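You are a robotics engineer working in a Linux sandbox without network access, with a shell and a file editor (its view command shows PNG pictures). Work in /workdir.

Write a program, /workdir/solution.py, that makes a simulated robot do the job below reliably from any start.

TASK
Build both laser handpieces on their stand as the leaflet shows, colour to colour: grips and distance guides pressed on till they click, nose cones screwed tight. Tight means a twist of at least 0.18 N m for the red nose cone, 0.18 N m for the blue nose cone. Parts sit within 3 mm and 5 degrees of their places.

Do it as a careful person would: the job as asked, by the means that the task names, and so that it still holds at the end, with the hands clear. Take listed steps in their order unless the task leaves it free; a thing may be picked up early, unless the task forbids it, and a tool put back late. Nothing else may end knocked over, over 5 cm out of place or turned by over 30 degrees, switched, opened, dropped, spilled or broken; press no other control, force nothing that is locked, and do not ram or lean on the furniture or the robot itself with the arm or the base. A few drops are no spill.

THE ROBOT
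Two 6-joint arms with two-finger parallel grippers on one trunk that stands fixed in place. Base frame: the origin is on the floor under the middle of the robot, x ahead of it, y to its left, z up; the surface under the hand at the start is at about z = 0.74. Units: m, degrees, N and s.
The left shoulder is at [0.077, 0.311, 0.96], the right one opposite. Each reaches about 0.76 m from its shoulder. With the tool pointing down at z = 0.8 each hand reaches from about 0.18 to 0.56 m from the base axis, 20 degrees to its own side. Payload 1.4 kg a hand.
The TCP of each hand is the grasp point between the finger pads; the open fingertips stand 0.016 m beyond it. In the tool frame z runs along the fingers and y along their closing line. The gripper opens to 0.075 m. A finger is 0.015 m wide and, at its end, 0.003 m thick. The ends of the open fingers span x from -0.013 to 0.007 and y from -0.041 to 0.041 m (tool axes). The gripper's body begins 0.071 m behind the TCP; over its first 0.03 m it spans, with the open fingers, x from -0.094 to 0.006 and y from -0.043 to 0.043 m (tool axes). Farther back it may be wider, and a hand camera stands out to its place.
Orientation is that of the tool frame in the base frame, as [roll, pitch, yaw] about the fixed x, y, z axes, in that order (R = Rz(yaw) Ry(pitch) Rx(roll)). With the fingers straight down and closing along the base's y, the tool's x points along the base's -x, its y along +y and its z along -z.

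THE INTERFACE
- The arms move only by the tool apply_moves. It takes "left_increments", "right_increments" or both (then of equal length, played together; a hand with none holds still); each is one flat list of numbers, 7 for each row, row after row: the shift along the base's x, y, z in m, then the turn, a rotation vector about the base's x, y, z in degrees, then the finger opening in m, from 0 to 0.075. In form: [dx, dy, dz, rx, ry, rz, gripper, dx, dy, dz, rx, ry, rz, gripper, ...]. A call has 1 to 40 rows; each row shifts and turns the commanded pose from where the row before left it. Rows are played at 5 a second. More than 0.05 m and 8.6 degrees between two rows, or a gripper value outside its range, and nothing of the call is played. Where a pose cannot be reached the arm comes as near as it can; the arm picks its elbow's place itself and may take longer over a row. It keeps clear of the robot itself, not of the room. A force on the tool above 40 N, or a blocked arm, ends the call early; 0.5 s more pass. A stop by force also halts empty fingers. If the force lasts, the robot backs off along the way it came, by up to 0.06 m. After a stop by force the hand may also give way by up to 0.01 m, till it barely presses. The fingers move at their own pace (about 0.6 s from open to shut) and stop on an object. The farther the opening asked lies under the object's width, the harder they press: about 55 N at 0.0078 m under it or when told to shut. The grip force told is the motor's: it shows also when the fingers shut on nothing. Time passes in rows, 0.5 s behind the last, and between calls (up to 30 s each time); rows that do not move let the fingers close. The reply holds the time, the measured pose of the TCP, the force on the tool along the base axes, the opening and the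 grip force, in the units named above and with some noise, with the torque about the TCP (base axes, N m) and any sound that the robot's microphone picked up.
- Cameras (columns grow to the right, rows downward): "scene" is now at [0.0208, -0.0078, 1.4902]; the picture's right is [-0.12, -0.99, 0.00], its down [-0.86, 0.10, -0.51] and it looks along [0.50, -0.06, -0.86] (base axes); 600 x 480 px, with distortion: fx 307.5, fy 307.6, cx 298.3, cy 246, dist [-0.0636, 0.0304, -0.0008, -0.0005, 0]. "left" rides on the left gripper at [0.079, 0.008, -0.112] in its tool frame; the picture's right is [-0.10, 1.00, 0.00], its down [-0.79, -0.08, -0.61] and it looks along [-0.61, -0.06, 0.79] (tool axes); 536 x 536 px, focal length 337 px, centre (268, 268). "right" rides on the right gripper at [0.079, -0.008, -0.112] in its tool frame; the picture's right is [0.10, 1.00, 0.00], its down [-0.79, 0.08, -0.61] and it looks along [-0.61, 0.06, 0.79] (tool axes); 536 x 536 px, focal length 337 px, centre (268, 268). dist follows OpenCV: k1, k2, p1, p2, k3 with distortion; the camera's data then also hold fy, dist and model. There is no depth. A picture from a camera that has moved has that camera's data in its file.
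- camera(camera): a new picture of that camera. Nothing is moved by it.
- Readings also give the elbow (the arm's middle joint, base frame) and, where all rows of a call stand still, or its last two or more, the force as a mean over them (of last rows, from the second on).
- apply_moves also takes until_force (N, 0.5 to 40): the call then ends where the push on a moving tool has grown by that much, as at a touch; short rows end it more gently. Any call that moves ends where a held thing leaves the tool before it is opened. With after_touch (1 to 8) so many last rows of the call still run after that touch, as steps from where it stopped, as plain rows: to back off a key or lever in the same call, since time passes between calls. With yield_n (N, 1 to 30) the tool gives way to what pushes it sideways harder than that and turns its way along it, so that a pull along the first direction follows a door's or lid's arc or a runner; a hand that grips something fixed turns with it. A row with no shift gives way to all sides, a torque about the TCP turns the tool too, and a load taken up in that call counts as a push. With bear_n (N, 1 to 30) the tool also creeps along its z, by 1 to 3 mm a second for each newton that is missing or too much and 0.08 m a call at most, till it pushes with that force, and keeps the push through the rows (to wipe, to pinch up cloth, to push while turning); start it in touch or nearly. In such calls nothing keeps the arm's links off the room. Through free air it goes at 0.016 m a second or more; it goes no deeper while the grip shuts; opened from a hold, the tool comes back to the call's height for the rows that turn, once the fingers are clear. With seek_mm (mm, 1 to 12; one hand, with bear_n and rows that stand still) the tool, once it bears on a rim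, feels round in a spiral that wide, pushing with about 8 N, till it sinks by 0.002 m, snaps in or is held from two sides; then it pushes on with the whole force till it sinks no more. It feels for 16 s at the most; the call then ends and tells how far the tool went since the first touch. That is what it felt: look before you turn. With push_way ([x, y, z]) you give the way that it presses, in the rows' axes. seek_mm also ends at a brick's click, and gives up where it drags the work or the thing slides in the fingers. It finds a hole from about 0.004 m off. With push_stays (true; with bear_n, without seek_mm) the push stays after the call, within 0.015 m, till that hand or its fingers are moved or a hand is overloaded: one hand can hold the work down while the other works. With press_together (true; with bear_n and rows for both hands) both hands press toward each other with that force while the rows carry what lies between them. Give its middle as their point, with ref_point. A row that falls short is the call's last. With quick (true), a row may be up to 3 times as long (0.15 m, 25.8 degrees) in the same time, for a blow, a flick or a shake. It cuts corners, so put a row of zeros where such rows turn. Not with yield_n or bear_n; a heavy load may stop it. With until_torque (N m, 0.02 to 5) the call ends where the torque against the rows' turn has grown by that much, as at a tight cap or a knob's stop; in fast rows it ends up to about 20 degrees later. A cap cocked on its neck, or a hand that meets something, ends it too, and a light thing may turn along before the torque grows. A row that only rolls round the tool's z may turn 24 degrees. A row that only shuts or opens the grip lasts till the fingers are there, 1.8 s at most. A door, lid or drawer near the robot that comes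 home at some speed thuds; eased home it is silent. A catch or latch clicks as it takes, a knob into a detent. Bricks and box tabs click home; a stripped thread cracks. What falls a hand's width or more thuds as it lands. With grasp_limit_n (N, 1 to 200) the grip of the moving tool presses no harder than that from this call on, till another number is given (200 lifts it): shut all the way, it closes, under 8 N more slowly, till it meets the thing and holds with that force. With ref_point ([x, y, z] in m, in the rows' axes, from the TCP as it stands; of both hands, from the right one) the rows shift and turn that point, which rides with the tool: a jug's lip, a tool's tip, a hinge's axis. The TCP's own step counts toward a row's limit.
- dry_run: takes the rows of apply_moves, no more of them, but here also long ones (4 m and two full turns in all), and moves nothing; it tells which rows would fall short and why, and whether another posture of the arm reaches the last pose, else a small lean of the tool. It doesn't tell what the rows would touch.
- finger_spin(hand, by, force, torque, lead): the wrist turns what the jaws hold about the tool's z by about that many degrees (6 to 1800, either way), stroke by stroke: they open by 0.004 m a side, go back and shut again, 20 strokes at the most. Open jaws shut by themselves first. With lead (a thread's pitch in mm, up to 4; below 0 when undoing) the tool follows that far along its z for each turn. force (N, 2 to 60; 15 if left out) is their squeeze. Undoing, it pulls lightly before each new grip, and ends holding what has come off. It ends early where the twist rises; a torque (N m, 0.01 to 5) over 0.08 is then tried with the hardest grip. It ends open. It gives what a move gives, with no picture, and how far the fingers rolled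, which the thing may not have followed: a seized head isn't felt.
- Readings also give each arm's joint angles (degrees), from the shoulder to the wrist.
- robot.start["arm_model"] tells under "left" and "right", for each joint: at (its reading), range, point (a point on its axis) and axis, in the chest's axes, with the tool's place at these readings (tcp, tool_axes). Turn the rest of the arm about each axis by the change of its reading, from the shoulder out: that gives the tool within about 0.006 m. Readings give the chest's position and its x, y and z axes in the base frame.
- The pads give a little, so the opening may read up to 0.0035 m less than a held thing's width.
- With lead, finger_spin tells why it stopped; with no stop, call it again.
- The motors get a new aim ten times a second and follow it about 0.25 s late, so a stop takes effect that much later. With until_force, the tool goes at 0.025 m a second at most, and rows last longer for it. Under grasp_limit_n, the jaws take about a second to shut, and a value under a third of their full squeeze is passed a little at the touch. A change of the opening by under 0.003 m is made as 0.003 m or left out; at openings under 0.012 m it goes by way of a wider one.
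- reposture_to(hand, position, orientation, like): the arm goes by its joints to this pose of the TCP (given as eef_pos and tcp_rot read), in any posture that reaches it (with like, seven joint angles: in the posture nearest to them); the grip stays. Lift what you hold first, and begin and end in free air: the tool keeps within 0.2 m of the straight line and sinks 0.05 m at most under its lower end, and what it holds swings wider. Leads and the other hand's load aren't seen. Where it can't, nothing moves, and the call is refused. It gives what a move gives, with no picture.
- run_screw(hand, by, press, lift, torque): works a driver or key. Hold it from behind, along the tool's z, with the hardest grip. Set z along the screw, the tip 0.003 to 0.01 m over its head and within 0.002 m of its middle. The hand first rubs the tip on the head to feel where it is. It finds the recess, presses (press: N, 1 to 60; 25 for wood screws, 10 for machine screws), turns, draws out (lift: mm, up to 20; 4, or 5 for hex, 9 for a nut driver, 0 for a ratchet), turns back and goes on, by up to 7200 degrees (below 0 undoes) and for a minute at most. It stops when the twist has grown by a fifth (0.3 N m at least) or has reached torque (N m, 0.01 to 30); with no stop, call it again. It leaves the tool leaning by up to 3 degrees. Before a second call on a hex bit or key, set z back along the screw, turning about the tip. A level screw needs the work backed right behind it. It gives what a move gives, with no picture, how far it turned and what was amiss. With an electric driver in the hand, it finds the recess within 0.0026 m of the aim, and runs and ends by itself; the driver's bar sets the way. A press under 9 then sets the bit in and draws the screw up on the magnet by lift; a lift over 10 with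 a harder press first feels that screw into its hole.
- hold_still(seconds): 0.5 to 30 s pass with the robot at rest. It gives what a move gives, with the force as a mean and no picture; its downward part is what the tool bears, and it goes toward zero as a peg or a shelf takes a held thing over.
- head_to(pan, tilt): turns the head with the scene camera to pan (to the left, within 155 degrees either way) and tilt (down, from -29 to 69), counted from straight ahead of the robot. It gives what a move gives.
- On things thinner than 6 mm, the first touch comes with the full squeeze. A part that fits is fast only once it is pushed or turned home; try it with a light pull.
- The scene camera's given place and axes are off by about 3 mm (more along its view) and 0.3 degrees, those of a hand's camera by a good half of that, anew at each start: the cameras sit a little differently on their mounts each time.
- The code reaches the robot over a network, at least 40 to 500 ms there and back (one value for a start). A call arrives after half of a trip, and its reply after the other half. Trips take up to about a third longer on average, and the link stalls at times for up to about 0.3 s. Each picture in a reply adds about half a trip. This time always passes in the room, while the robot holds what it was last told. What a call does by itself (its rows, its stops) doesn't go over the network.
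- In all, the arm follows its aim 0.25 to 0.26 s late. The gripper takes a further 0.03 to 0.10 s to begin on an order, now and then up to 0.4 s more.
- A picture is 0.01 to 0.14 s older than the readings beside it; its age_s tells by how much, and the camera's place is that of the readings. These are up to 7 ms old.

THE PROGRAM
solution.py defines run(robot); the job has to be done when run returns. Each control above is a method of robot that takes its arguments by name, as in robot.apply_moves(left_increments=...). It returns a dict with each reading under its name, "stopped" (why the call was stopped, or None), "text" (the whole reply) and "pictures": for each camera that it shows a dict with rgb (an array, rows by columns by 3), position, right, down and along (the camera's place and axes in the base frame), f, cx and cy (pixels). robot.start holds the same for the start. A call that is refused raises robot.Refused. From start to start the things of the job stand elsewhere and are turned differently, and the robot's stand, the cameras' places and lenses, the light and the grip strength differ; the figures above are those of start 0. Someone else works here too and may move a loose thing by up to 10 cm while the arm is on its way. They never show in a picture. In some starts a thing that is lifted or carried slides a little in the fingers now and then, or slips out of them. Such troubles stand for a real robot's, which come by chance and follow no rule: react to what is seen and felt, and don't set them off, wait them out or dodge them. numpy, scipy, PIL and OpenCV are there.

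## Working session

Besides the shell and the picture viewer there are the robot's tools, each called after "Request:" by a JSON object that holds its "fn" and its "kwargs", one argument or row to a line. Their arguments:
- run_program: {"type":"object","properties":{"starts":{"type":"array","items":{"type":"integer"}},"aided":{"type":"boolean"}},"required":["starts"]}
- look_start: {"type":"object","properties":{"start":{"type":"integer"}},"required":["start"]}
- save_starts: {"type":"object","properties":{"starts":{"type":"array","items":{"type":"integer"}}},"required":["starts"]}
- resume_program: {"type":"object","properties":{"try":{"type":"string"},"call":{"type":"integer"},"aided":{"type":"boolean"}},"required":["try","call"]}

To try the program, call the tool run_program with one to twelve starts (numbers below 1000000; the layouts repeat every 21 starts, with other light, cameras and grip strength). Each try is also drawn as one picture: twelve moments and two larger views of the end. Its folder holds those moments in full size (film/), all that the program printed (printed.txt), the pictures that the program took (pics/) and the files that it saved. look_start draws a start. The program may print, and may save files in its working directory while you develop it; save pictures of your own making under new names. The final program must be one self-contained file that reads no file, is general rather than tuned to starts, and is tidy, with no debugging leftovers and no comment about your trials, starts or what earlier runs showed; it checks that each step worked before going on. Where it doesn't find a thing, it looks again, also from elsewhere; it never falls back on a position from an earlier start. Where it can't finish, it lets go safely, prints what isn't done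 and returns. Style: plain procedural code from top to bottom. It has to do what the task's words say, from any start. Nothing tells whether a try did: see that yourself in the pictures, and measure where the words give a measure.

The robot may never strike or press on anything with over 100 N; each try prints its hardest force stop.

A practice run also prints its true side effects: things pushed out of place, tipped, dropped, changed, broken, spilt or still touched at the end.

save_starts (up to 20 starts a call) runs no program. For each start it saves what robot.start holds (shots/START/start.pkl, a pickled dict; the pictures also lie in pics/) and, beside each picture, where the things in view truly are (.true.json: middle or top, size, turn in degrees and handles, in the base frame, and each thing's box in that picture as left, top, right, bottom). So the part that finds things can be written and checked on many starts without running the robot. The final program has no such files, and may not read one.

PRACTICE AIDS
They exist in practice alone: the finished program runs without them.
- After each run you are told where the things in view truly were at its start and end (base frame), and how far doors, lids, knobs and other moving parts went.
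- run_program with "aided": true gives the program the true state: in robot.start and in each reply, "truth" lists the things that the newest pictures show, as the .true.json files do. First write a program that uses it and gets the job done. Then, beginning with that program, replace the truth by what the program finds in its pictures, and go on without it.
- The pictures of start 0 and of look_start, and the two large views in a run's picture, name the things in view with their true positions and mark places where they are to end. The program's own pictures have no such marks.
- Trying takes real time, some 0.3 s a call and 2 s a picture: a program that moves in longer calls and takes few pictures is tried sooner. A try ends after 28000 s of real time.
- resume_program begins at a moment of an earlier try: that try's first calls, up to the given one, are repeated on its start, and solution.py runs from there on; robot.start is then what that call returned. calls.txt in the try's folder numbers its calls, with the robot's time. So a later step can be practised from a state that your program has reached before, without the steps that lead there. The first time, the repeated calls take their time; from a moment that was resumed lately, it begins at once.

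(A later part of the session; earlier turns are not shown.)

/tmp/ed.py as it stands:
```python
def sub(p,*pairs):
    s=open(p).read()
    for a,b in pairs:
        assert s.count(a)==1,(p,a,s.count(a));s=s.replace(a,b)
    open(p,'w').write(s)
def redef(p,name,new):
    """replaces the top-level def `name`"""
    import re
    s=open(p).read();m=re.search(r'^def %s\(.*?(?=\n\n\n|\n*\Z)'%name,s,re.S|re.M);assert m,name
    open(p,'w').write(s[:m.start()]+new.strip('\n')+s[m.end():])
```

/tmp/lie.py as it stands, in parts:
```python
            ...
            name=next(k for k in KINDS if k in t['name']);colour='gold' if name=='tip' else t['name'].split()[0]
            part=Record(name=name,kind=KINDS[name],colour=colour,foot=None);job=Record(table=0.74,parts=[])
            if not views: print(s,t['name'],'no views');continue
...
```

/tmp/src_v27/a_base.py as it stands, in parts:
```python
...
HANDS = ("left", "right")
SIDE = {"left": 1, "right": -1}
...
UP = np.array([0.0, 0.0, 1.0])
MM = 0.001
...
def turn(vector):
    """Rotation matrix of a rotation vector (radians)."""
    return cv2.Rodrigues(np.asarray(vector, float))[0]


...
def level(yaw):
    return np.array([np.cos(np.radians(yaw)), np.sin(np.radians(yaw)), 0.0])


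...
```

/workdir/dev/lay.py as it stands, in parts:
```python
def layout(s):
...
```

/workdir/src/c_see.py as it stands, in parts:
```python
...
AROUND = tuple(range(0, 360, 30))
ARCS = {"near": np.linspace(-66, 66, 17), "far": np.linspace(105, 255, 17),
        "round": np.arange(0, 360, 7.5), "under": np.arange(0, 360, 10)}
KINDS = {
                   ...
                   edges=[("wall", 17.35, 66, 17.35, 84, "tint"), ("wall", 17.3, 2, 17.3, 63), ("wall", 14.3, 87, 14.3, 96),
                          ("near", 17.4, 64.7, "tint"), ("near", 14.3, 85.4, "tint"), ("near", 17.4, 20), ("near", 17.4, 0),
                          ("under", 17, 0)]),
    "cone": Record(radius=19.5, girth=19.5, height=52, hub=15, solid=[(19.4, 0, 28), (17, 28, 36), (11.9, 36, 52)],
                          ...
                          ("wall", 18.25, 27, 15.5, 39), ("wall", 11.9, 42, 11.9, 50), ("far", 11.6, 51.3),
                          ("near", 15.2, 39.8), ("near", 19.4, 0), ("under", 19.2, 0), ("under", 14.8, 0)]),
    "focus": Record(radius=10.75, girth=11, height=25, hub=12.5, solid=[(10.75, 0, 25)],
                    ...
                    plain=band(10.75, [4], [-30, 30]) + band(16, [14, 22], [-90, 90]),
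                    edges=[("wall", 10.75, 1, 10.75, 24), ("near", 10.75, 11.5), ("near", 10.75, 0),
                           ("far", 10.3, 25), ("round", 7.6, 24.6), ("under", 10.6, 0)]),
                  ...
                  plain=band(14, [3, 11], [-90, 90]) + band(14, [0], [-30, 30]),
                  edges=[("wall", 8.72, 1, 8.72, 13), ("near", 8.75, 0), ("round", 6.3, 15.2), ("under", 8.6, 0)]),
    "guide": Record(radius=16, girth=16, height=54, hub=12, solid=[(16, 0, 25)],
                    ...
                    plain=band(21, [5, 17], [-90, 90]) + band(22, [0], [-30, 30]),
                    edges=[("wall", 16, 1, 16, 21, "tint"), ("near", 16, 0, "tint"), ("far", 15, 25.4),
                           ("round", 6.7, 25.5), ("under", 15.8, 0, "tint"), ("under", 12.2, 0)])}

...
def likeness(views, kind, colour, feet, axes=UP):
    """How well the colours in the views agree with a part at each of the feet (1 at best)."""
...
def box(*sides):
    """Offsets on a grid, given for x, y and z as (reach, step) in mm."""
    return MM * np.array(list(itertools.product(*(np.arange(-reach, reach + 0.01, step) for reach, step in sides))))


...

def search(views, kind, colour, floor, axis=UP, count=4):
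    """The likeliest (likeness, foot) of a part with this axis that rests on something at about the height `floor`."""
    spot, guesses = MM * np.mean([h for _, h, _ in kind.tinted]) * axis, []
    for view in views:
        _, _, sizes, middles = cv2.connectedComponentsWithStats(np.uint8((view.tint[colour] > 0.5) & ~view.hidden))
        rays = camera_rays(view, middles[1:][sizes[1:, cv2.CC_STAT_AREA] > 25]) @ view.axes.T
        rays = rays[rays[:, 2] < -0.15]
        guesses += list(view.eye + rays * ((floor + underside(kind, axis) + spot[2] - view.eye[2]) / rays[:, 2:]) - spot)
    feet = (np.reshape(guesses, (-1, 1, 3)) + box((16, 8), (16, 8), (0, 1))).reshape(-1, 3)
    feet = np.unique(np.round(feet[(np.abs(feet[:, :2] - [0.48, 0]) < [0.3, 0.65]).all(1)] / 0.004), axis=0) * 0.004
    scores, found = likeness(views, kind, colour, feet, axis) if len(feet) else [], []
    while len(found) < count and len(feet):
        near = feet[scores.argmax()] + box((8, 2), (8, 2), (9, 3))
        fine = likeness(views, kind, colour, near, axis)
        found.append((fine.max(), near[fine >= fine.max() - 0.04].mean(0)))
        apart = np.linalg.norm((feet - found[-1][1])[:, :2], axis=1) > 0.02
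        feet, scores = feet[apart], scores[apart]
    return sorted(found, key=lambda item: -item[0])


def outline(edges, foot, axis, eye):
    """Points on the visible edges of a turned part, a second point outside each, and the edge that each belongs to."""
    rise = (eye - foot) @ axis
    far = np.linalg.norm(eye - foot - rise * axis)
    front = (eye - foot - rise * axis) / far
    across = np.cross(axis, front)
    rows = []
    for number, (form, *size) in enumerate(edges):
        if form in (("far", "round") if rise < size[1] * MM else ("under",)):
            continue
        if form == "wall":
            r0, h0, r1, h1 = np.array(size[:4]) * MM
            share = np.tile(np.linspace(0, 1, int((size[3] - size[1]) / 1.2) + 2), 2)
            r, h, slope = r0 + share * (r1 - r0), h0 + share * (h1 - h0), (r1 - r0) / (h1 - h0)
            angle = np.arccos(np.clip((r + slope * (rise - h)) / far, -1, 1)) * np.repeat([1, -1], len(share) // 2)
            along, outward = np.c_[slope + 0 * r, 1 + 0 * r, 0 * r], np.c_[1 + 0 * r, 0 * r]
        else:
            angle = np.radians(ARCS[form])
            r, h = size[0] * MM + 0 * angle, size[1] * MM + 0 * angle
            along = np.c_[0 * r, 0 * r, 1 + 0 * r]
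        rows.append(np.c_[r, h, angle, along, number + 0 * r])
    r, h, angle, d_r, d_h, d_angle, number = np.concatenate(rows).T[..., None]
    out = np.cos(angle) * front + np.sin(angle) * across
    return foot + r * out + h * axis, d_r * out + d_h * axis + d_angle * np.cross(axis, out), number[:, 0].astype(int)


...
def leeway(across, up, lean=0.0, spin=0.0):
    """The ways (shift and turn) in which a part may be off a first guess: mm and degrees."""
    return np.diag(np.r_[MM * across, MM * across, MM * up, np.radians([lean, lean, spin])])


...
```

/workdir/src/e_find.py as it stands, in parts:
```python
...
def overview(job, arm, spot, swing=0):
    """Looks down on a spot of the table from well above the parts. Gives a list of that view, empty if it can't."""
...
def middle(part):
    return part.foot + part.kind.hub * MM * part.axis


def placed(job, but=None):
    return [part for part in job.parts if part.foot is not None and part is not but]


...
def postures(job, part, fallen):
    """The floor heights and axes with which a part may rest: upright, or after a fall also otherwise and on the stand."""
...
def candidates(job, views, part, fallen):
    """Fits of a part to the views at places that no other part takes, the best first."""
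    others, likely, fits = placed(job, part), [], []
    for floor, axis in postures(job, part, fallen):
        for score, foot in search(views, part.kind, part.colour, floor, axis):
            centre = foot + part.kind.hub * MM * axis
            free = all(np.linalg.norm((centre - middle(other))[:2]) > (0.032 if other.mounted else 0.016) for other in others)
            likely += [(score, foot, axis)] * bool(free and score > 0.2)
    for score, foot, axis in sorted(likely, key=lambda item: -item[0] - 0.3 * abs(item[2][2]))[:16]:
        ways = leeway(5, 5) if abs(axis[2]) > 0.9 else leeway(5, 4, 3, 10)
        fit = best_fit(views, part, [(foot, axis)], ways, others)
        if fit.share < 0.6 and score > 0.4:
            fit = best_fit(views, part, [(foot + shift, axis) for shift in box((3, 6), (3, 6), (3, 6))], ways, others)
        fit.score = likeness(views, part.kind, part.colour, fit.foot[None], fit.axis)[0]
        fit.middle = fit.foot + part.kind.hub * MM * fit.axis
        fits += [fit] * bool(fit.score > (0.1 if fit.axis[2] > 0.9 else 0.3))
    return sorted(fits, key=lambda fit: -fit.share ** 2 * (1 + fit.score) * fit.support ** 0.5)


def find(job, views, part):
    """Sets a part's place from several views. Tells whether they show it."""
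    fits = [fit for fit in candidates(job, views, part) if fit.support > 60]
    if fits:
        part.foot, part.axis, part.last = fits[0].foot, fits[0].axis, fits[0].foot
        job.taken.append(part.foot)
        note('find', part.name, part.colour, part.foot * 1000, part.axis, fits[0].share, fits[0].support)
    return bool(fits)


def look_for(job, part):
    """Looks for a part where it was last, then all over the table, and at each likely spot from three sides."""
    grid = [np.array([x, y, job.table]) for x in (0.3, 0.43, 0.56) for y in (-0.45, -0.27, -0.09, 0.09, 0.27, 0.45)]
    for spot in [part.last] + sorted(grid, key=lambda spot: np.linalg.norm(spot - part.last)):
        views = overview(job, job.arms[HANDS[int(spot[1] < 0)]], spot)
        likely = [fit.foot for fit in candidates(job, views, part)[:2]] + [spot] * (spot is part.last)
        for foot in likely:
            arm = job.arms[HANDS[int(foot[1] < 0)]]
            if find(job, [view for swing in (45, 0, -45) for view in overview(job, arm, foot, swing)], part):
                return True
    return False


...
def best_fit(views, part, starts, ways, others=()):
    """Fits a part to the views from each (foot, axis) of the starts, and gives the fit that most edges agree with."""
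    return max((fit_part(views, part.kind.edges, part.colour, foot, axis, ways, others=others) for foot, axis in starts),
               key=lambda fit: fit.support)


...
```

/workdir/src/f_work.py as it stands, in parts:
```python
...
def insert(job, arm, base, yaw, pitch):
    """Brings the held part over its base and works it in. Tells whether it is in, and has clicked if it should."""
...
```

View /workdir/start0/pics/000_scene.png

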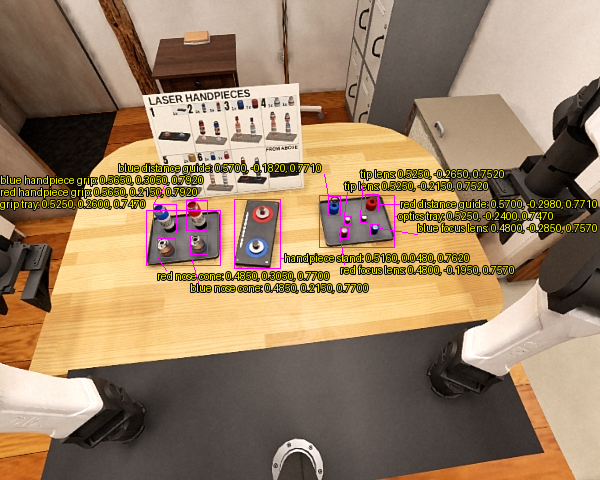

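```bash
cd /workdir && cat dev/lay.py; python3 dev/lay.py 2>&1 | head -40; ls dev/cal | head -40; ls runs | tail -12; cat dev/cases.py
```

```text
def layout(s):
    S=pickle.load(open(f'/workdir/shots/{s}/start.pkl','rb'));T={}
    for s2 in (s,s+21,s+42):
        for f in sorted(glob.glob(f'/workdir/shots/{s2}/**/*.true.json',recursive=True),key=lambda f:'scene' not in f):
            j=json.load(open(f));j=j if isinstance(j,list) else j.get('things',j)
            for t in j:
                n=t['name']
                if n=='tip lens' and n in T and np.linalg.norm(np.subtract(T[n]['centre'],t['centre']))>0.02: n+='2'
                T.setdefault(n,t)
    job=Record(arms={h:make_arm(S,h) for h in HANDS},parts=[],T=T,table=0.74,taken=[])
    for (n,c),f in true_feet(T).items():
        n='tip' if n.startswith('tip') else n
        job.parts.append(Record(name=n,kind=KINDS[n],colour=c,foot=f,axis=UP))
    return job
c1.pkl
c11.pkl
c12.pkl
c14.pkl
c16.pkl
c19.pkl
c3.pkl
c5.pkl
c6.pkl
c9.pkl
027_start107
027_start108
027_start109
027_start110
027_start111
028_start0
029_start112
029_start113
029_start114
029_start115
030_start114
030_start115
# collects (kind of case, view, part) from logged runs
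exec(open('/workdir/dev/lib.py').read())
import copy
def cases(run):
    out=[]
    for d in sorted(glob.glob(f'/workdir/runs/{run}_start*')):
        P=pickle.load(open(d+'/log.pkl','rb'))['pics'];n=0
        for i,v in enumerate(P):
            if v.held is not None and P[i-1].held is None:
                p=v.held
                if sum(c[0]=='held1' and c[1]==d[-3:] and c[3]==p.name for c in out)>=2: continue
                out.append(('held1',d[-3:],i,p.name,p.colour,v,v.tool+v.tool_axes@p.own,v.tool_axes@p.own_axis))
                w=P[i+1]
                if w.held is not None: out.append(('held2',d[-3:],i+1,p.name,p.colour,w,w.tool+w.tool_axes@p.own,w.tool_axes@p.own_axis))
                for k in (1,2): out.append(('loose%d'%(3-k),d[-3:],i-k,p.name,p.colour,P[i-k],p.last,UP))
    return out
if __name__=='__main__':
    C=cases('027');pickle.dump(C,open('/tmp/cases.pkl','wb'));print(len(C))
```

```bash
cd /workdir && cat > /tmp/st.py <<'E'
import sys,glob,re
import numpy as np
rows=[]
for d in sorted(glob.glob(f'/workdir/runs/{sys.argv[1]}_start*')):
    L=open(d+'/printed.txt').read().split('\n');prev=''
    for l in L:
        if l.startswith('====='): cur=l[6:]
        if l.startswith('stack'):
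            t=l.split();rows.append((t[1],prev.split()[0],float(t[-2]),float(t[-1]),d[-3:],cur,l))
        if l.strip(): prev=l
import collections
g=collections.defaultdict(list)
for r in rows: g[r[0],r[5].split()[0],r[1]=='held'].append(r)
for k,v in g.items():
    s=np.array([r[2] for r in v]);u=np.array([r[3] for r in v])
    print(k,len(v),'share',np.percentile(s,[0,5,50]).round(2),'support',np.percentile(u,[0,5,50]).round(),'bad',sum((s<=0.5)|(u<=35)))
E
python3 /tmp/st.py 027; python3 /tmp/st.py 029; python3 /tmp/st.py 030
cat > /tmp/arc.py <<'E'
exec(open('/workdir/dev/lib.py').read());exec(open('/workdir/dev/lay.py').read())
for s in range(21):
    job=layout(s);taken=np.array([p.foot for p in job.parts]);out=[]
    for arm in job.arms.values():
        spots=[np.r_[(arm.points[0]+0.345*level(-SIDE[arm.hand]*a))[:2],0.74] for a in range(25,62,6)]
        out.append([int(np.linalg.norm((taken-p)[:,:2],axis=1).min()*1000) for p in spots])
    print(s,out)
print(np.array(spots))
E
python3 /tmp/arc.py
```

```text
('ring', 'grip', True) 27 share [0.4  0.53 0.79] support [35. 36. 64.] bad 2
('ring', 'grip', False) 24 share [0.   0.59 0.87] support [ 0. 27. 46.] bad 4
('grip', 'focus', True) 44 share [0.66 0.68 0.84] support [114. 122. 157.] bad 0
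('grip', 'focus', False) 63 share [0.67 0.68 0.87] support [126. 139. 181.] bad 0
('grip', 'cone', True) 22 share [0.76 0.8  0.87] support [161. 162. 190.] bad 0
('grip', 'cone', False) 110 share [0.66 0.73 0.85] support [ 32.  72. 137.] bad 1
('cone', 'tip', True) 30 share [0.68 0.7  0.82] support [104. 107. 126.] bad 0
('cone', 'tip', False) 44 share [0.68 0.76 0.86] support [ 93. 106. 120.] bad 0
('cone', 'guide', True) 17 share [0.68 0.73 0.84] support [ 94.  94. 116.] bad 0
('cone', 'guide', False) 16 share [0.72 0.74 0.89] support [61. 68. 79.] bad 0
('ring', 'grip', True) 4 share [0.74 0.77 0.94] support [68. 68. 73.] bad 0
('ring', 'grip', False) 4 share [0.77 0.8  0.99] support [25. 29. 53.] bad 1
('grip', 'cone', True) 4 share [0.84 0.85 0.9 ] support [149. 155. 193.] bad 0
('grip', 'cone', False) 20 share [0.67 0.81 0.87] support [ 27.  57. 143.] bad 1
('ring', 'grip', True) 2 share [0.91 0.91 0.92] support [62. 63. 68.] bad 0
('ring', 'grip', False) 2 share [0.98 0.98 0.98] support [51. 51. 52.] bad 0
('grip', 'focus', True) 2 share [0.86 0.86 0.89] support [181. 182. 193.] bad 0
('grip', 'focus', False) 4 share [0.85 0.85 0.88] support [187. 187. 191.] bad 0
('grip', 'cone', True) 2 share [0.88 0.88 0.9 ] support [197. 197. 200.] bad 0
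('grip', 'cone', False) 8 share [0.8  0.82 0.87] support [133. 134. 141.] bad 0
0 [[127, 120, 127, 147, 174, 205, 240], [114, 144, 177, 192, 199, 215, 239]]
1 [[131, 160, 171, 192, 219, 251, 285], [114, 143, 177, 212, 241, 259, 284]]
2 [[122, 146, 143, 151, 171, 197, 229], [114, 144, 161, 164, 177, 200, 228]]
3 [[67, 76, 100, 132, 167, 202, 232], [107, 126, 153, 165, 180, 203, 232]]
4 [[126, 158, 158, 159, 172, 193, 221], [114, 138, 134, 143, 163, 190, 222]]
5 [[40, 33, 58, 92, 128, 164, 200], [111, 127, 144, 170, 187, 187, 198]]
6 [[70, 100, 134, 170, 206, 236, 267], [107, 138, 156, 182, 213, 239, 267]]
7 [[122, 151, 171, 170, 180, 200, 226], [114, 130, 129, 142, 165, 194, 227]]
8 [[137, 170, 174, 175, 186, 207, 233], [114, 137, 137, 150, 173, 201, 234]]
9 [[63, 90, 123, 158, 194, 230, 256], [107, 121, 134, 158, 188, 222, 257]]
10 [[138, 157, 168, 188, 209, 227, 252], [117, 138, 145, 163, 188, 219, 253]]
11 [[45, 44, 69, 102, 137, 173, 210], [114, 123, 144, 173, 194, 196, 208]]
12 [[73, 79, 102, 132, 166, 202, 238], [132, 149, 150, 162, 184, 212, 236]]
13 [[145, 176, 188, 186, 194, 212, 236], [114, 125, 130, 147, 173, 204, 237]]
14 [[78, 76, 92, 120, 153, 188, 224], [57, 77, 108, 142, 178, 206, 223]]
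15 [[110, 125, 151, 181, 215, 251, 287], [190, 189, 195, 211, 235, 263, 285]]
16 [[116, 137, 153, 174, 202, 234, 263], [87, 101, 127, 158, 193, 229, 265]]
17 [[112, 136, 162, 167, 183, 207, 237], [140, 159, 154, 162, 181, 206, 237]]
18 [[127, 156, 148, 152, 168, 192, 222], [114, 143, 144, 150, 166, 191, 222]]
19 [[133, 145, 145, 158, 180, 209, 241], [114, 143, 177, 180, 193, 214, 241]]
20 [[152, 139, 139, 151, 173, 201, 233], [107, 126, 153, 173, 185, 206, 233]]
[[ 0.37 -0.15  0.74]
 [ 0.36 -0.12  0.74]
 [ 0.34 -0.09  0.74]
 [ 0.31 -0.06  0.74]
 [ 0.29 -0.04  0.74]
 [ 0.26 -0.02  0.74]
 [ 0.23  0.    0.74]]
```

```bash
cd /workdir && python3 - <<'E'
import sys;sys.path.insert(0,'/tmp')
from ed import *
sub('src/e_find.py',
('''def find(job, views, part):
    """Sets a part's place from several views. Tells whether they show it."""
    fits = [fit for fit in candidates(job, views, part) if fit.support > 60]
    if fits:
        part.foot, part.axis, part.last = fits[0].foot, fits[0].axis, fits[0].foot
        job.taken.append(part.foot)
''','''def find(job, views, part, fallen=False):
    """Sets a part's place from several views. Tells whether they show it."""
    fits = [fit for fit in candidates(job, views, part, fallen) if fit.share > 0.45 and fit.support > 60]
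    if fits:
        part.foot, part.axis, part.last = fits[0].foot, fits[0].axis, fits[0].middle
'''),
('''        likely = [fit.foot for fit in candidates(job, views, part)[:2]] + [spot] * (spot is part.last)
        for foot in likely:
            arm = job.arms[HANDS[int(foot[1] < 0)]]
            if find(job, [view for swing in (45, 0, -45) for view in overview(job, arm, foot, swing)], part):
                return True
''','''        likely = []
        for place in [fit.middle for fit in candidates(job, views, part, True) if fit.share > 0.35] + [spot] * (spot is part.last):
            likely += [place] * all(np.linalg.norm(place - other) > 0.05 for other in likely)
        for place in likely[:2]:
            arm = job.arms[HANDS[int(place[1] < 0)]]
            if find(job, [view for swing in (45, 0, -45) for view in overview(job, arm, place, swing)], part, True):
                return True
'''),
('''            likely += [(score, foot, axis)] * bool(free and score > 0.2)''','''            likely += [(score, foot, axis)] * bool((free or part.mounted) and score > 0.2)'''))
E
python3 /tmp/lie.py 2>&1 | tail -30
```

```text
112 red focus lens 180 2.0 3 2s [([-4.0, -6.0, 3.0], 0, 180, 0.76, 0.91, 254)]
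112 tip lens 90 78.0 3 2s [([-3.0, -6.0, 3.0], 171, 87, 0.62, 0.88, 166), ([-2.0, -6.0, 1.0], -19, 92, 0.49, 0.33, 119)]
112 blue focus lens 180 150.0 3 2s [([-47.0, -10.0, 9.0], -40, 87, 0.19, 0.4, 70), ([-30.0, -24.0, -1.0], 0, 0, 0.15, 0.32, 64)]
112 red distance guide 90 -91.0 3 2s [([-5.0, -6.0, 2.0], 179, 89, 0.82, 0.91, 291), ([14.0, -7.0, 23.0], 0, 0, 0.27, 0.61, 96)]
112 blue distance guide 90 84.0 4 3s [([-32.0, -2.0, 2.0], 173, 90, 0.59, 0.6, 239), ([-4.0, -6.0, 3.0], -7, 90, 0.56, 0.38, 240)]
113 red focus lens 90 154.0 3 2s [([5.0, -3.0, -1.0], -117, 89, 0.9, 0.91, 356), ([-0.0, -14.0, -2.0], 61, 90, 0.54, 0.91, 197)]
113 blue focus lens 90 177.0 3 2s [([5.0, -4.0, -1.0], -92, 90, 0.73, 0.75, 286), ([6.0, -13.0, -2.0], 102, 82, 0.48, 0.66, 176)]
113 red handpiece grip 90 -100.0 3 2s [([7.0, -4.0, -4.0], -15, 85, 0.4, 0.72, 311)]
113 red distance guide 90 64.0 3 2s [([-22.0, 10.0, -1.0], 153, 91, 0.6, 0.9, 213), ([-17.0, -10.0, -2.0], -139, 90, 0.3, 0.44, 106)]
114 red focus lens 63 -94.0 3 2s [([-7.0, -0.0, 3.0], 159, 72, 0.62, 0.82, 260), ([-14.0, 1.0, 2.0], -14, 85, 0.49, 0.43, 164)]
114 tip lens 90 -15.0 3 1s [([-7.0, 1.0, 1.0], -105, 91, 0.88, 0.61, 225), ([-4.0, -0.0, -3.0], 82, 83, 0.65, 0.56, 158)]
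114 blue focus lens 90 -99.0 3 2s [([-7.0, 2.0, 2.0], -9, 92, 0.65, 0.88, 216), ([6.0, 1.0, 0.0], 166, 98, 0.45, 0.78, 190)]
114 blue nose cone 106 153.0 3 2s [([-9.0, 2.0, 2.0], 67, 104, 0.75, 0.74, 471), ([-6.0, -6.0, 11.0], -122, 101, 0.35, 0.5, 159)]
115 red focus lens 90 173.0 2 1s [([1.0, -2.0, 4.0], 0, 0, 0.17, 0.34, 48)]
115 blue focus lens 90 -175.0 3 2s [([-1.0, -2.0, -0.0], 96, 90, 0.73, 0.89, 267), ([-3.0, 11.0, 1.0], -83, 95, 0.57, 0.88, 225)]
115 blue distance guide 90 -20.0 3 2s [([-10.0, -27.0, -0.0], -112, 89, 0.54, 0.68, 192), ([-14.0, -8.0, -9.0], 162, 93, 0.42, 0.55, 149)]
```

View /tmp/m.png

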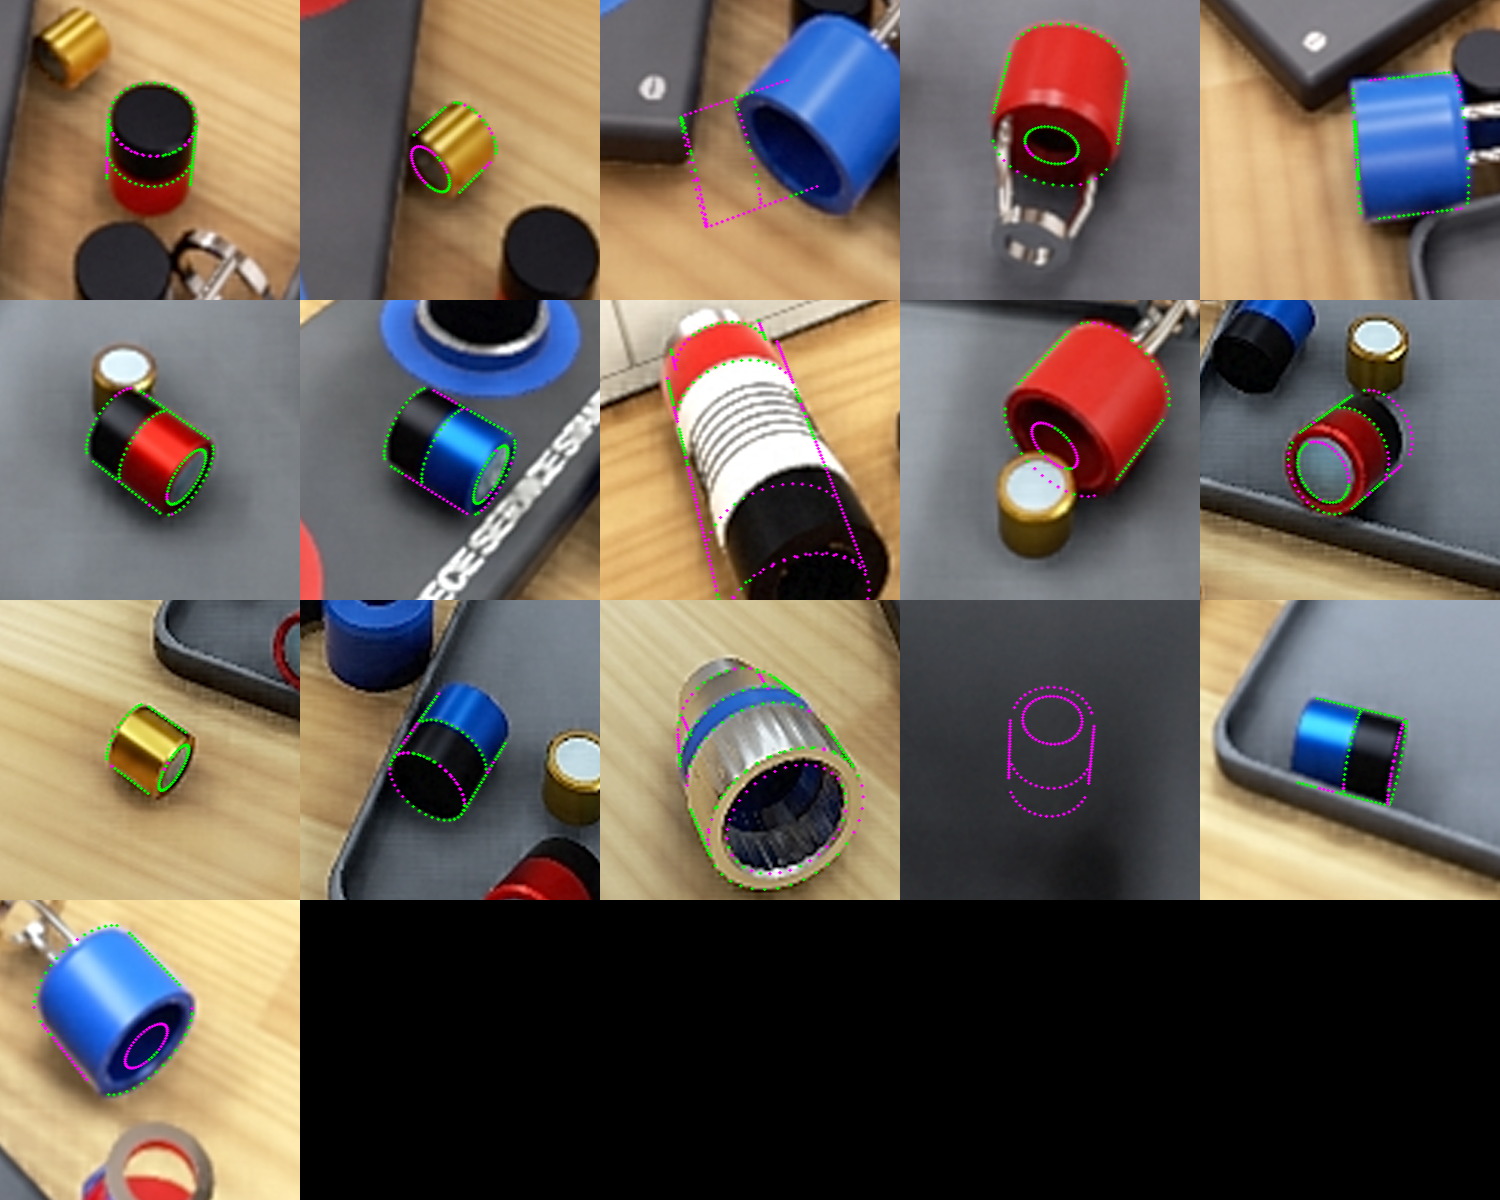

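```bash
cd /workdir && python3 - <<'E'
import sys;sys.path.insert(0,'/tmp')
from ed import *
sub('src/c_see.py',
('''ARCS = {"near": np.linspace(-66, 66, 17), "far": np.linspace(105, 255, 17),
        "round": np.arange(0, 360, 7.5), "under": np.arange(0, 360, 10)}''',
'''# Edges round a part's axis: their angles from the side that faces the eye, and whether they show from above and from below.
ARCS = {"near": (np.linspace(-66, 66, 17), True, True), "far": (np.linspace(105, 255, 17), True, False),
        "foot": (np.linspace(-66, 66, 17), True, False), "brow": (np.linspace(-66, 66, 17), False, True),
        "round": (np.arange(0, 360, 7.5), True, False), "under": (np.arange(0, 360, 10), False, True)}'''),
('''("near", 17.4, 20), ("near", 17.4, 0),
                          ("under", 17, 0)]''','''("near", 17.4, 20), ("foot", 17.4, 0),
                          ("under", 17, 0)]'''),
('("near", 19.4, 0), ("under", 19.2, 0)','("foot", 19.4, 0), ("under", 19.2, 0)'),
('("near", 10.75, 0),','("foot", 10.75, 0), ("brow", 10.6, 24.7),'),
('("near", 8.75, 0), ("round", 6.3, 15.2), ("under", 8.6, 0)]','("foot", 8.75, 0), ("round", 6.3, 15.2),\n                         ("brow", 8.6, 14.7), ("under", 8.6, 0)]'),
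('("near", 16, 0, "tint"), ("far", 15, 25.4),\n                           ("round", 6.7, 25.5), ("under", 15.8, 0, "tint"), ("under", 12.2, 0)]',
 '("foot", 16, 0, "tint"), ("far", 15, 25.4),\n                           ("round", 6.7, 25.5), ("brow", 15.7, 24.5, "tint"), ("under", 15.8, 0), ("under", 12.2, 0)]'),
('''        if form in (("far", "round") if rise < size[1] * MM else ("under",)):
            continue
''','''        if form != "wall" and not ARCS[form][1 if rise > size[1] * MM else 2]:
            continue
'''),
('angle = np.radians(ARCS[form])','angle = np.radians(ARCS[form][0])'))
sub('src/e_find.py',
('''        fit = best_fit(views, part, [(foot, axis)], ways, others)
        if fit.share < 0.6 and score > 0.4:
            fit = best_fit(views, part, [(foot + shift, axis) for shift in box((3, 6), (3, 6), (3, 6))], ways, others)
''','''        turned = [turn(np.radians(angle) * UP) @ axis for angle in ([0] if abs(axis[2]) > 0.9 else [0, -4, 4, -8, 8])]
        fit = best_fit(views, part, [(foot + tinted_height(part.kind) * (axis - other), other) for other in turned], ways, others)
        if fit.share < 0.6 and score > 0.4:
            fit = best_fit(views, part, [(fit.foot + shift, fit.axis) for shift in box((3, 6), (3, 6), (3, 6))], ways, others)
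'''))
sub('src/c_see.py',
('''def search(views''','''def tinted_height(kind):
    return MM * np.mean([h for _, h, _ in kind.tinted])


def search(views'''),
('MM * np.mean([h for _, h, _ in kind.tinted]) * axis, []','tinted_height(kind) * axis, []'))
E
python3 /tmp/lie.py 2>&1 | tail -30
```

```text
112 red focus lens 180 2.0 3 2s [([-4.0, -6.0, 2.0], 0, 180, 0.83, 0.91, 278)]
112 tip lens 90 78.0 3 2s [([-3.0, -6.0, 3.0], 171, 86, 0.63, 0.88, 168), ([-2.0, -6.0, 2.0], -16, 90, 0.63, 0.34, 133)]
112 blue focus lens 180 150.0 3 2s [([-47.0, -11.0, 10.0], -39, 81, 0.21, 0.43, 72), ([-38.0, -30.0, 2.0], 49, 91, 0.19, 0.55, 62)]
112 red distance guide 90 -91.0 3 2s [([-5.0, -6.0, 2.0], 179, 89, 0.82, 0.91, 288), ([15.0, -20.0, 5.0], -80, 90, 0.33, 0.32, 120)]
112 blue distance guide 90 84.0 4 3s [([-4.0, -5.0, 3.0], -6, 91, 0.65, 0.37, 325), ([-32.0, -2.0, 2.0], 172, 90, 0.6, 0.56, 252)]
113 red focus lens 90 154.0 3 2s [([5.0, -3.0, -1.0], -117, 89, 0.9, 0.91, 356), ([-1.0, -14.0, -1.0], 61, 90, 0.6, 0.91, 219)]
113 blue focus lens 90 177.0 3 3s [([5.0, -4.0, -1.0], -92, 90, 0.76, 0.75, 298), ([4.0, -16.0, 0.0], 83, 97, 0.64, 0.71, 232)]
113 red handpiece grip 90 -100.0 3 3s [([6.0, -5.0, -3.0], -10, 90, 0.66, 0.84, 480)]
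113 red distance guide 90 64.0 3 2s [([-19.0, 9.0, -3.0], 151, 95, 0.61, 0.9, 216), ([-4.0, 0.0, 18.0], 0, 0, 0.31, 0.58, 109)]
114 red focus lens 63 -94.0 3 3s [([-8.0, 1.0, 2.0], 166, 63, 0.92, 0.89, 387), ([-14.0, 5.0, 2.0], -30, 98, 0.51, 0.68, 172)]
114 tip lens 90 -15.0 3 2s [([-7.0, 1.0, 2.0], -104, 92, 0.9, 0.61, 229), ([-7.0, 1.0, 1.0], 81, 90, 0.82, 0.39, 199)]
114 blue focus lens 90 -99.0 3 2s [([-7.0, 2.0, 2.0], -9, 91, 0.76, 0.89, 254), ([5.0, -1.0, 3.0], 166, 100, 0.44, 0.79, 185)]
114 blue nose cone 106 153.0 3 2s [([-9.0, 2.0, 2.0], 68, 104, 0.77, 0.74, 438), ([-14.0, -2.0, 4.0], -104, 90, 0.36, 0.68, 166)]
115 red focus lens 90 173.0 2 1s [([1.0, -2.0, 4.0], 0, 0, 0.17, 0.34, 48), ([2.0, -2.0, 21.0], 0, 180, 0.11, 0.35, 23)]
115 blue focus lens 90 -175.0 3 2s [([-1.0, -2.0, -0.0], 94, 90, 0.8, 0.89, 293), ([-3.0, 11.0, 1.0], -82, 97, 0.59, 0.87, 234)]
115 blue distance guide 90 -20.0 3 2s [([-10.0, -27.0, -0.0], -111, 89, 0.53, 0.68, 188), ([-14.0, -7.0, -8.0], 159, 90, 0.47, 0.57, 168)]
```

View /tmp/m.png

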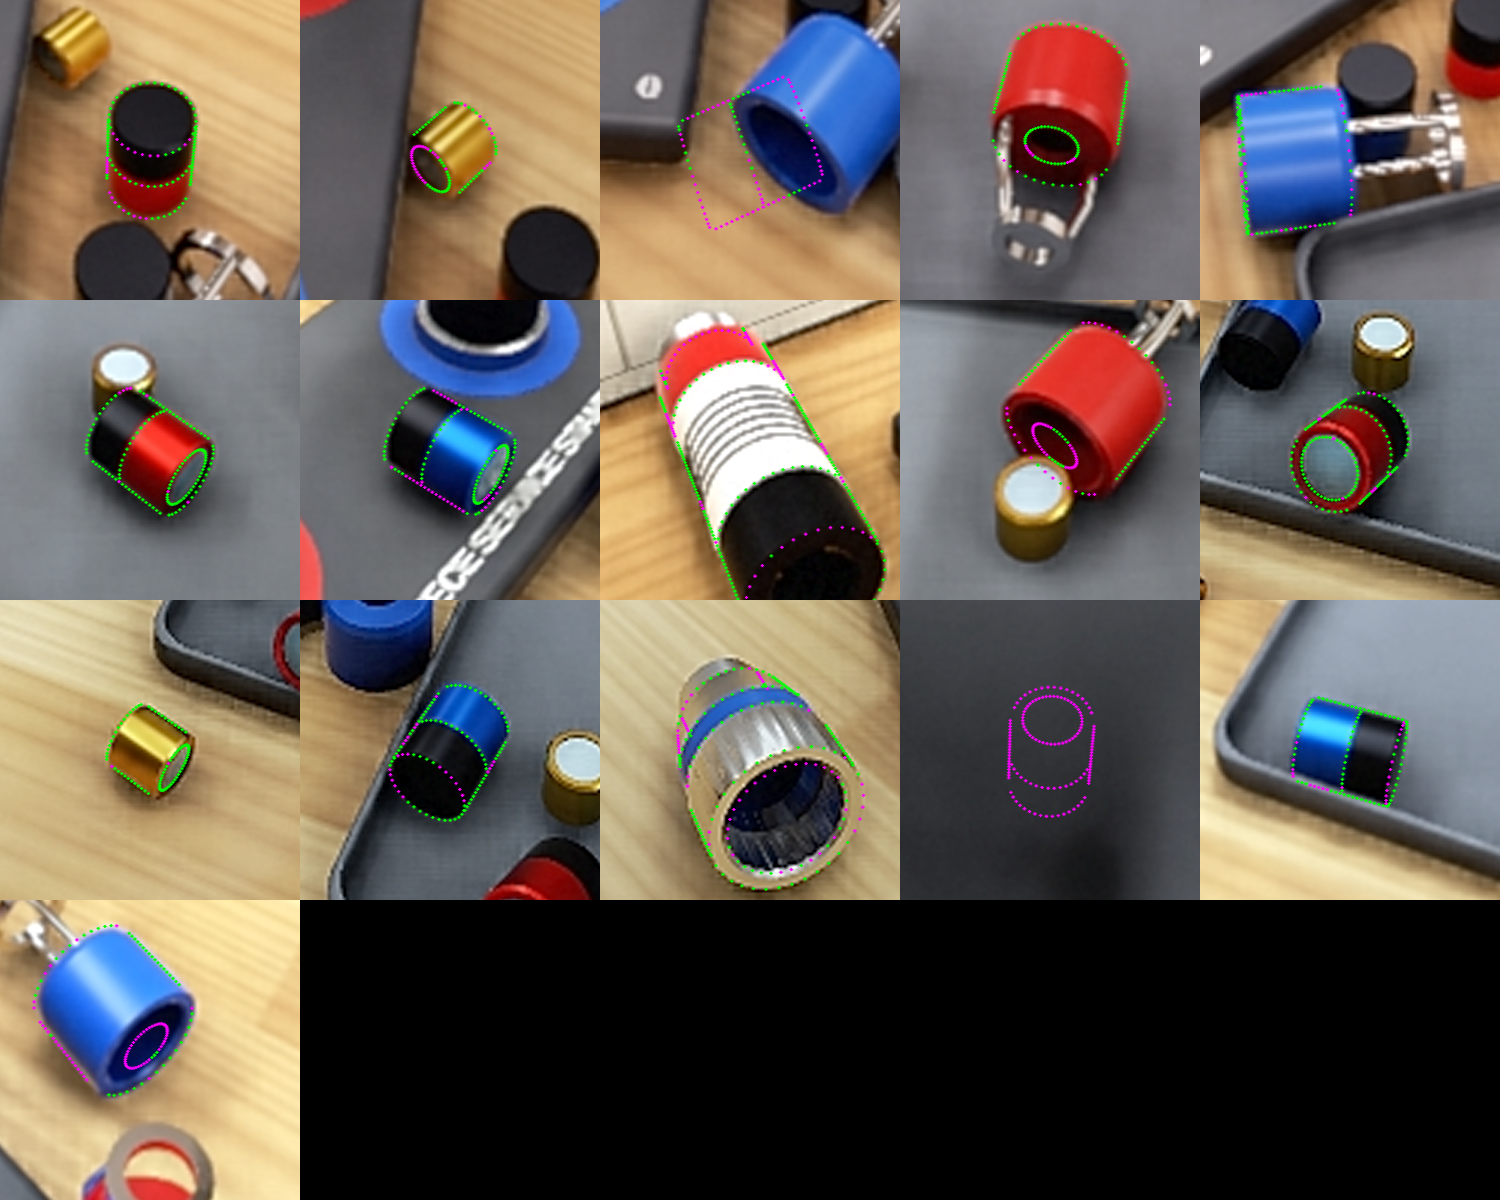

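```bash
cd /workdir && python3 - <<'E'
import sys;sys.path.insert(0,'/tmp')
from ed import *
redef('src/e_find.py','candidates','''
def candidates(job, views, part, fallen):
    """Fits of a part to the views at places that no other part takes, the best first."""
    kind, others, likely, fits = part.kind, placed(job, part), [], []
    for floor, axis in postures(job, part, fallen):
        for score, foot in search(views, kind, part.colour, floor, axis):
            centre = foot + kind.hub * MM * axis
            free = all(np.linalg.norm((centre - middle(other))[:2]) > (0.032 if other.mounted else 0.016) for other in others)
            likely += [(score, foot, axis)] * bool((free or part.mounted) and score > 0.2)
    for score, foot, axis in sorted(likely, key=lambda item: -item[0] - 0.3 * abs(item[2][2]))[:16]:
        lying = abs(axis[2]) < 0.9
        ways = leeway(5, 4, 3, 10) if lying else leeway(5, 5)
        axes = [turn(np.radians(angle) * UP) @ axis for angle in ([0, -4, 4, -8, 8, 180] if lying else [0])]
        fit = best_fit(views, part, [(foot + tinted_height(kind) * (axis - other), other) for other in axes], ways, others)
        if fit.share < 0.6 and score > 0.4:
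            fit = best_fit(views, part, [(fit.foot + shift, fit.axis) for shift in box((3, 6), (3, 6), (3, 6))], ways, others)
        axes = np.array([fit.axis] + [-fit.axis] * bool(lying))
        fit.score = likeness(views, kind, part.colour, fit.foot + tinted_height(kind) * (fit.axis - axes), axes).max()
        fit.middle = fit.foot + kind.hub * MM * fit.axis
        fits += [fit] * bool(fit.score > (0.1 if fit.axis[2] > 0.9 else 0.3))
    return sorted(fits, key=lambda fit: -fit.share ** 2 * (1 + fit.score) * fit.support ** 0.5)
''')
E
sed -i 's/colour=colour,foot=None)/colour=colour,foot=None,mounted=False)/' /tmp/lie.py; python3 /tmp/lie.py 2>&1 | tail -30
```

```text
112 red focus lens 180 2.0 3 2s [([-4.0, -6.0, 2.0], 0, 180, 0.83, 0.91, 278)]
112 tip lens 90 78.0 3 2s [([-3.0, -6.0, 3.0], 171, 86, 0.63, 0.88, 168), ([-2.0, -6.0, 2.0], -16, 90, 0.63, 0.68, 133)]
112 blue focus lens 180 150.0 3 3s [([-36.0, -25.0, 8.0], -166, 112, 0.29, 0.3, 113), ([-33.0, -22.0, -2.0], -111, 98, 0.24, 0.3, 95)]
112 red distance guide 90 -91.0 3 2s [([-5.0, -6.0, 2.0], 179, 89, 0.82, 0.91, 288), ([15.0, -20.0, 5.0], -80, 90, 0.33, 0.32, 120)]
112 blue distance guide 90 84.0 4 3s [([-4.0, -6.0, 3.0], -6, 91, 0.66, 0.56, 328), ([-32.0, -2.0, 2.0], 172, 90, 0.6, 0.56, 252)]
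113 red focus lens 90 154.0 3 2s [([5.0, -3.0, -1.0], -117, 89, 0.9, 0.91, 356), ([2.0, -8.0, -4.0], 0, 0, 0.44, 0.49, 185)]
113 blue focus lens 90 177.0 3 3s [([5.0, -4.0, -1.0], -92, 90, 0.76, 0.75, 298), ([4.0, -16.0, 0.0], 83, 97, 0.64, 0.75, 232)]
113 red handpiece grip 90 -100.0 3 3s [([6.0, -5.0, -3.0], -10, 90, 0.66, 0.84, 480)]
113 red distance guide 90 64.0 3 2s [([5.0, -4.0, -0.0], -26, 90, 0.74, 0.7, 277), ([-20.0, 9.0, -2.0], 151, 95, 0.5, 0.9, 152)]
114 red focus lens 63 -94.0 3 3s [([-8.0, 1.0, 2.0], 166, 63, 0.92, 0.89, 387), ([-11.0, 4.0, -3.0], 0, 0, 0.44, 0.53, 185)]
114 tip lens 90 -15.0 3 2s [([-7.0, 1.0, 2.0], -104, 92, 0.9, 0.61, 229), ([-7.0, 1.0, 1.0], 81, 90, 0.82, 0.56, 199)]
114 blue focus lens 90 -99.0 3 2s [([-7.0, 2.0, 2.0], -9, 91, 0.76, 0.89, 254), ([6.0, 2.0, 1.0], 166, 99, 0.4, 0.7, 167)]
114 blue nose cone 106 153.0 3 3s [([-9.0, 2.0, 2.0], 68, 104, 0.77, 0.74, 438), ([-6.0, -7.0, 10.0], -124, 99, 0.35, 0.52, 161)]
115 red focus lens 90 173.0 2 1s [([1.0, -2.0, 4.0], 0, 0, 0.17, 0.34, 48), ([2.0, -2.0, 21.0], 0, 180, 0.11, 0.35, 23)]
115 blue focus lens 90 -175.0 3 2s [([-1.0, -2.0, -0.0], 94, 90, 0.8, 0.89, 293), ([-3.0, 11.0, 1.0], -85, 96, 0.56, 0.85, 222)]
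115 blue distance guide 90 -20.0 3 3s [([1.0, -0.0, -1.0], 69, 92, 0.72, 0.58, 268), ([-7.0, -27.0, -3.0], -109, 92, 0.52, 0.62, 186)]
```

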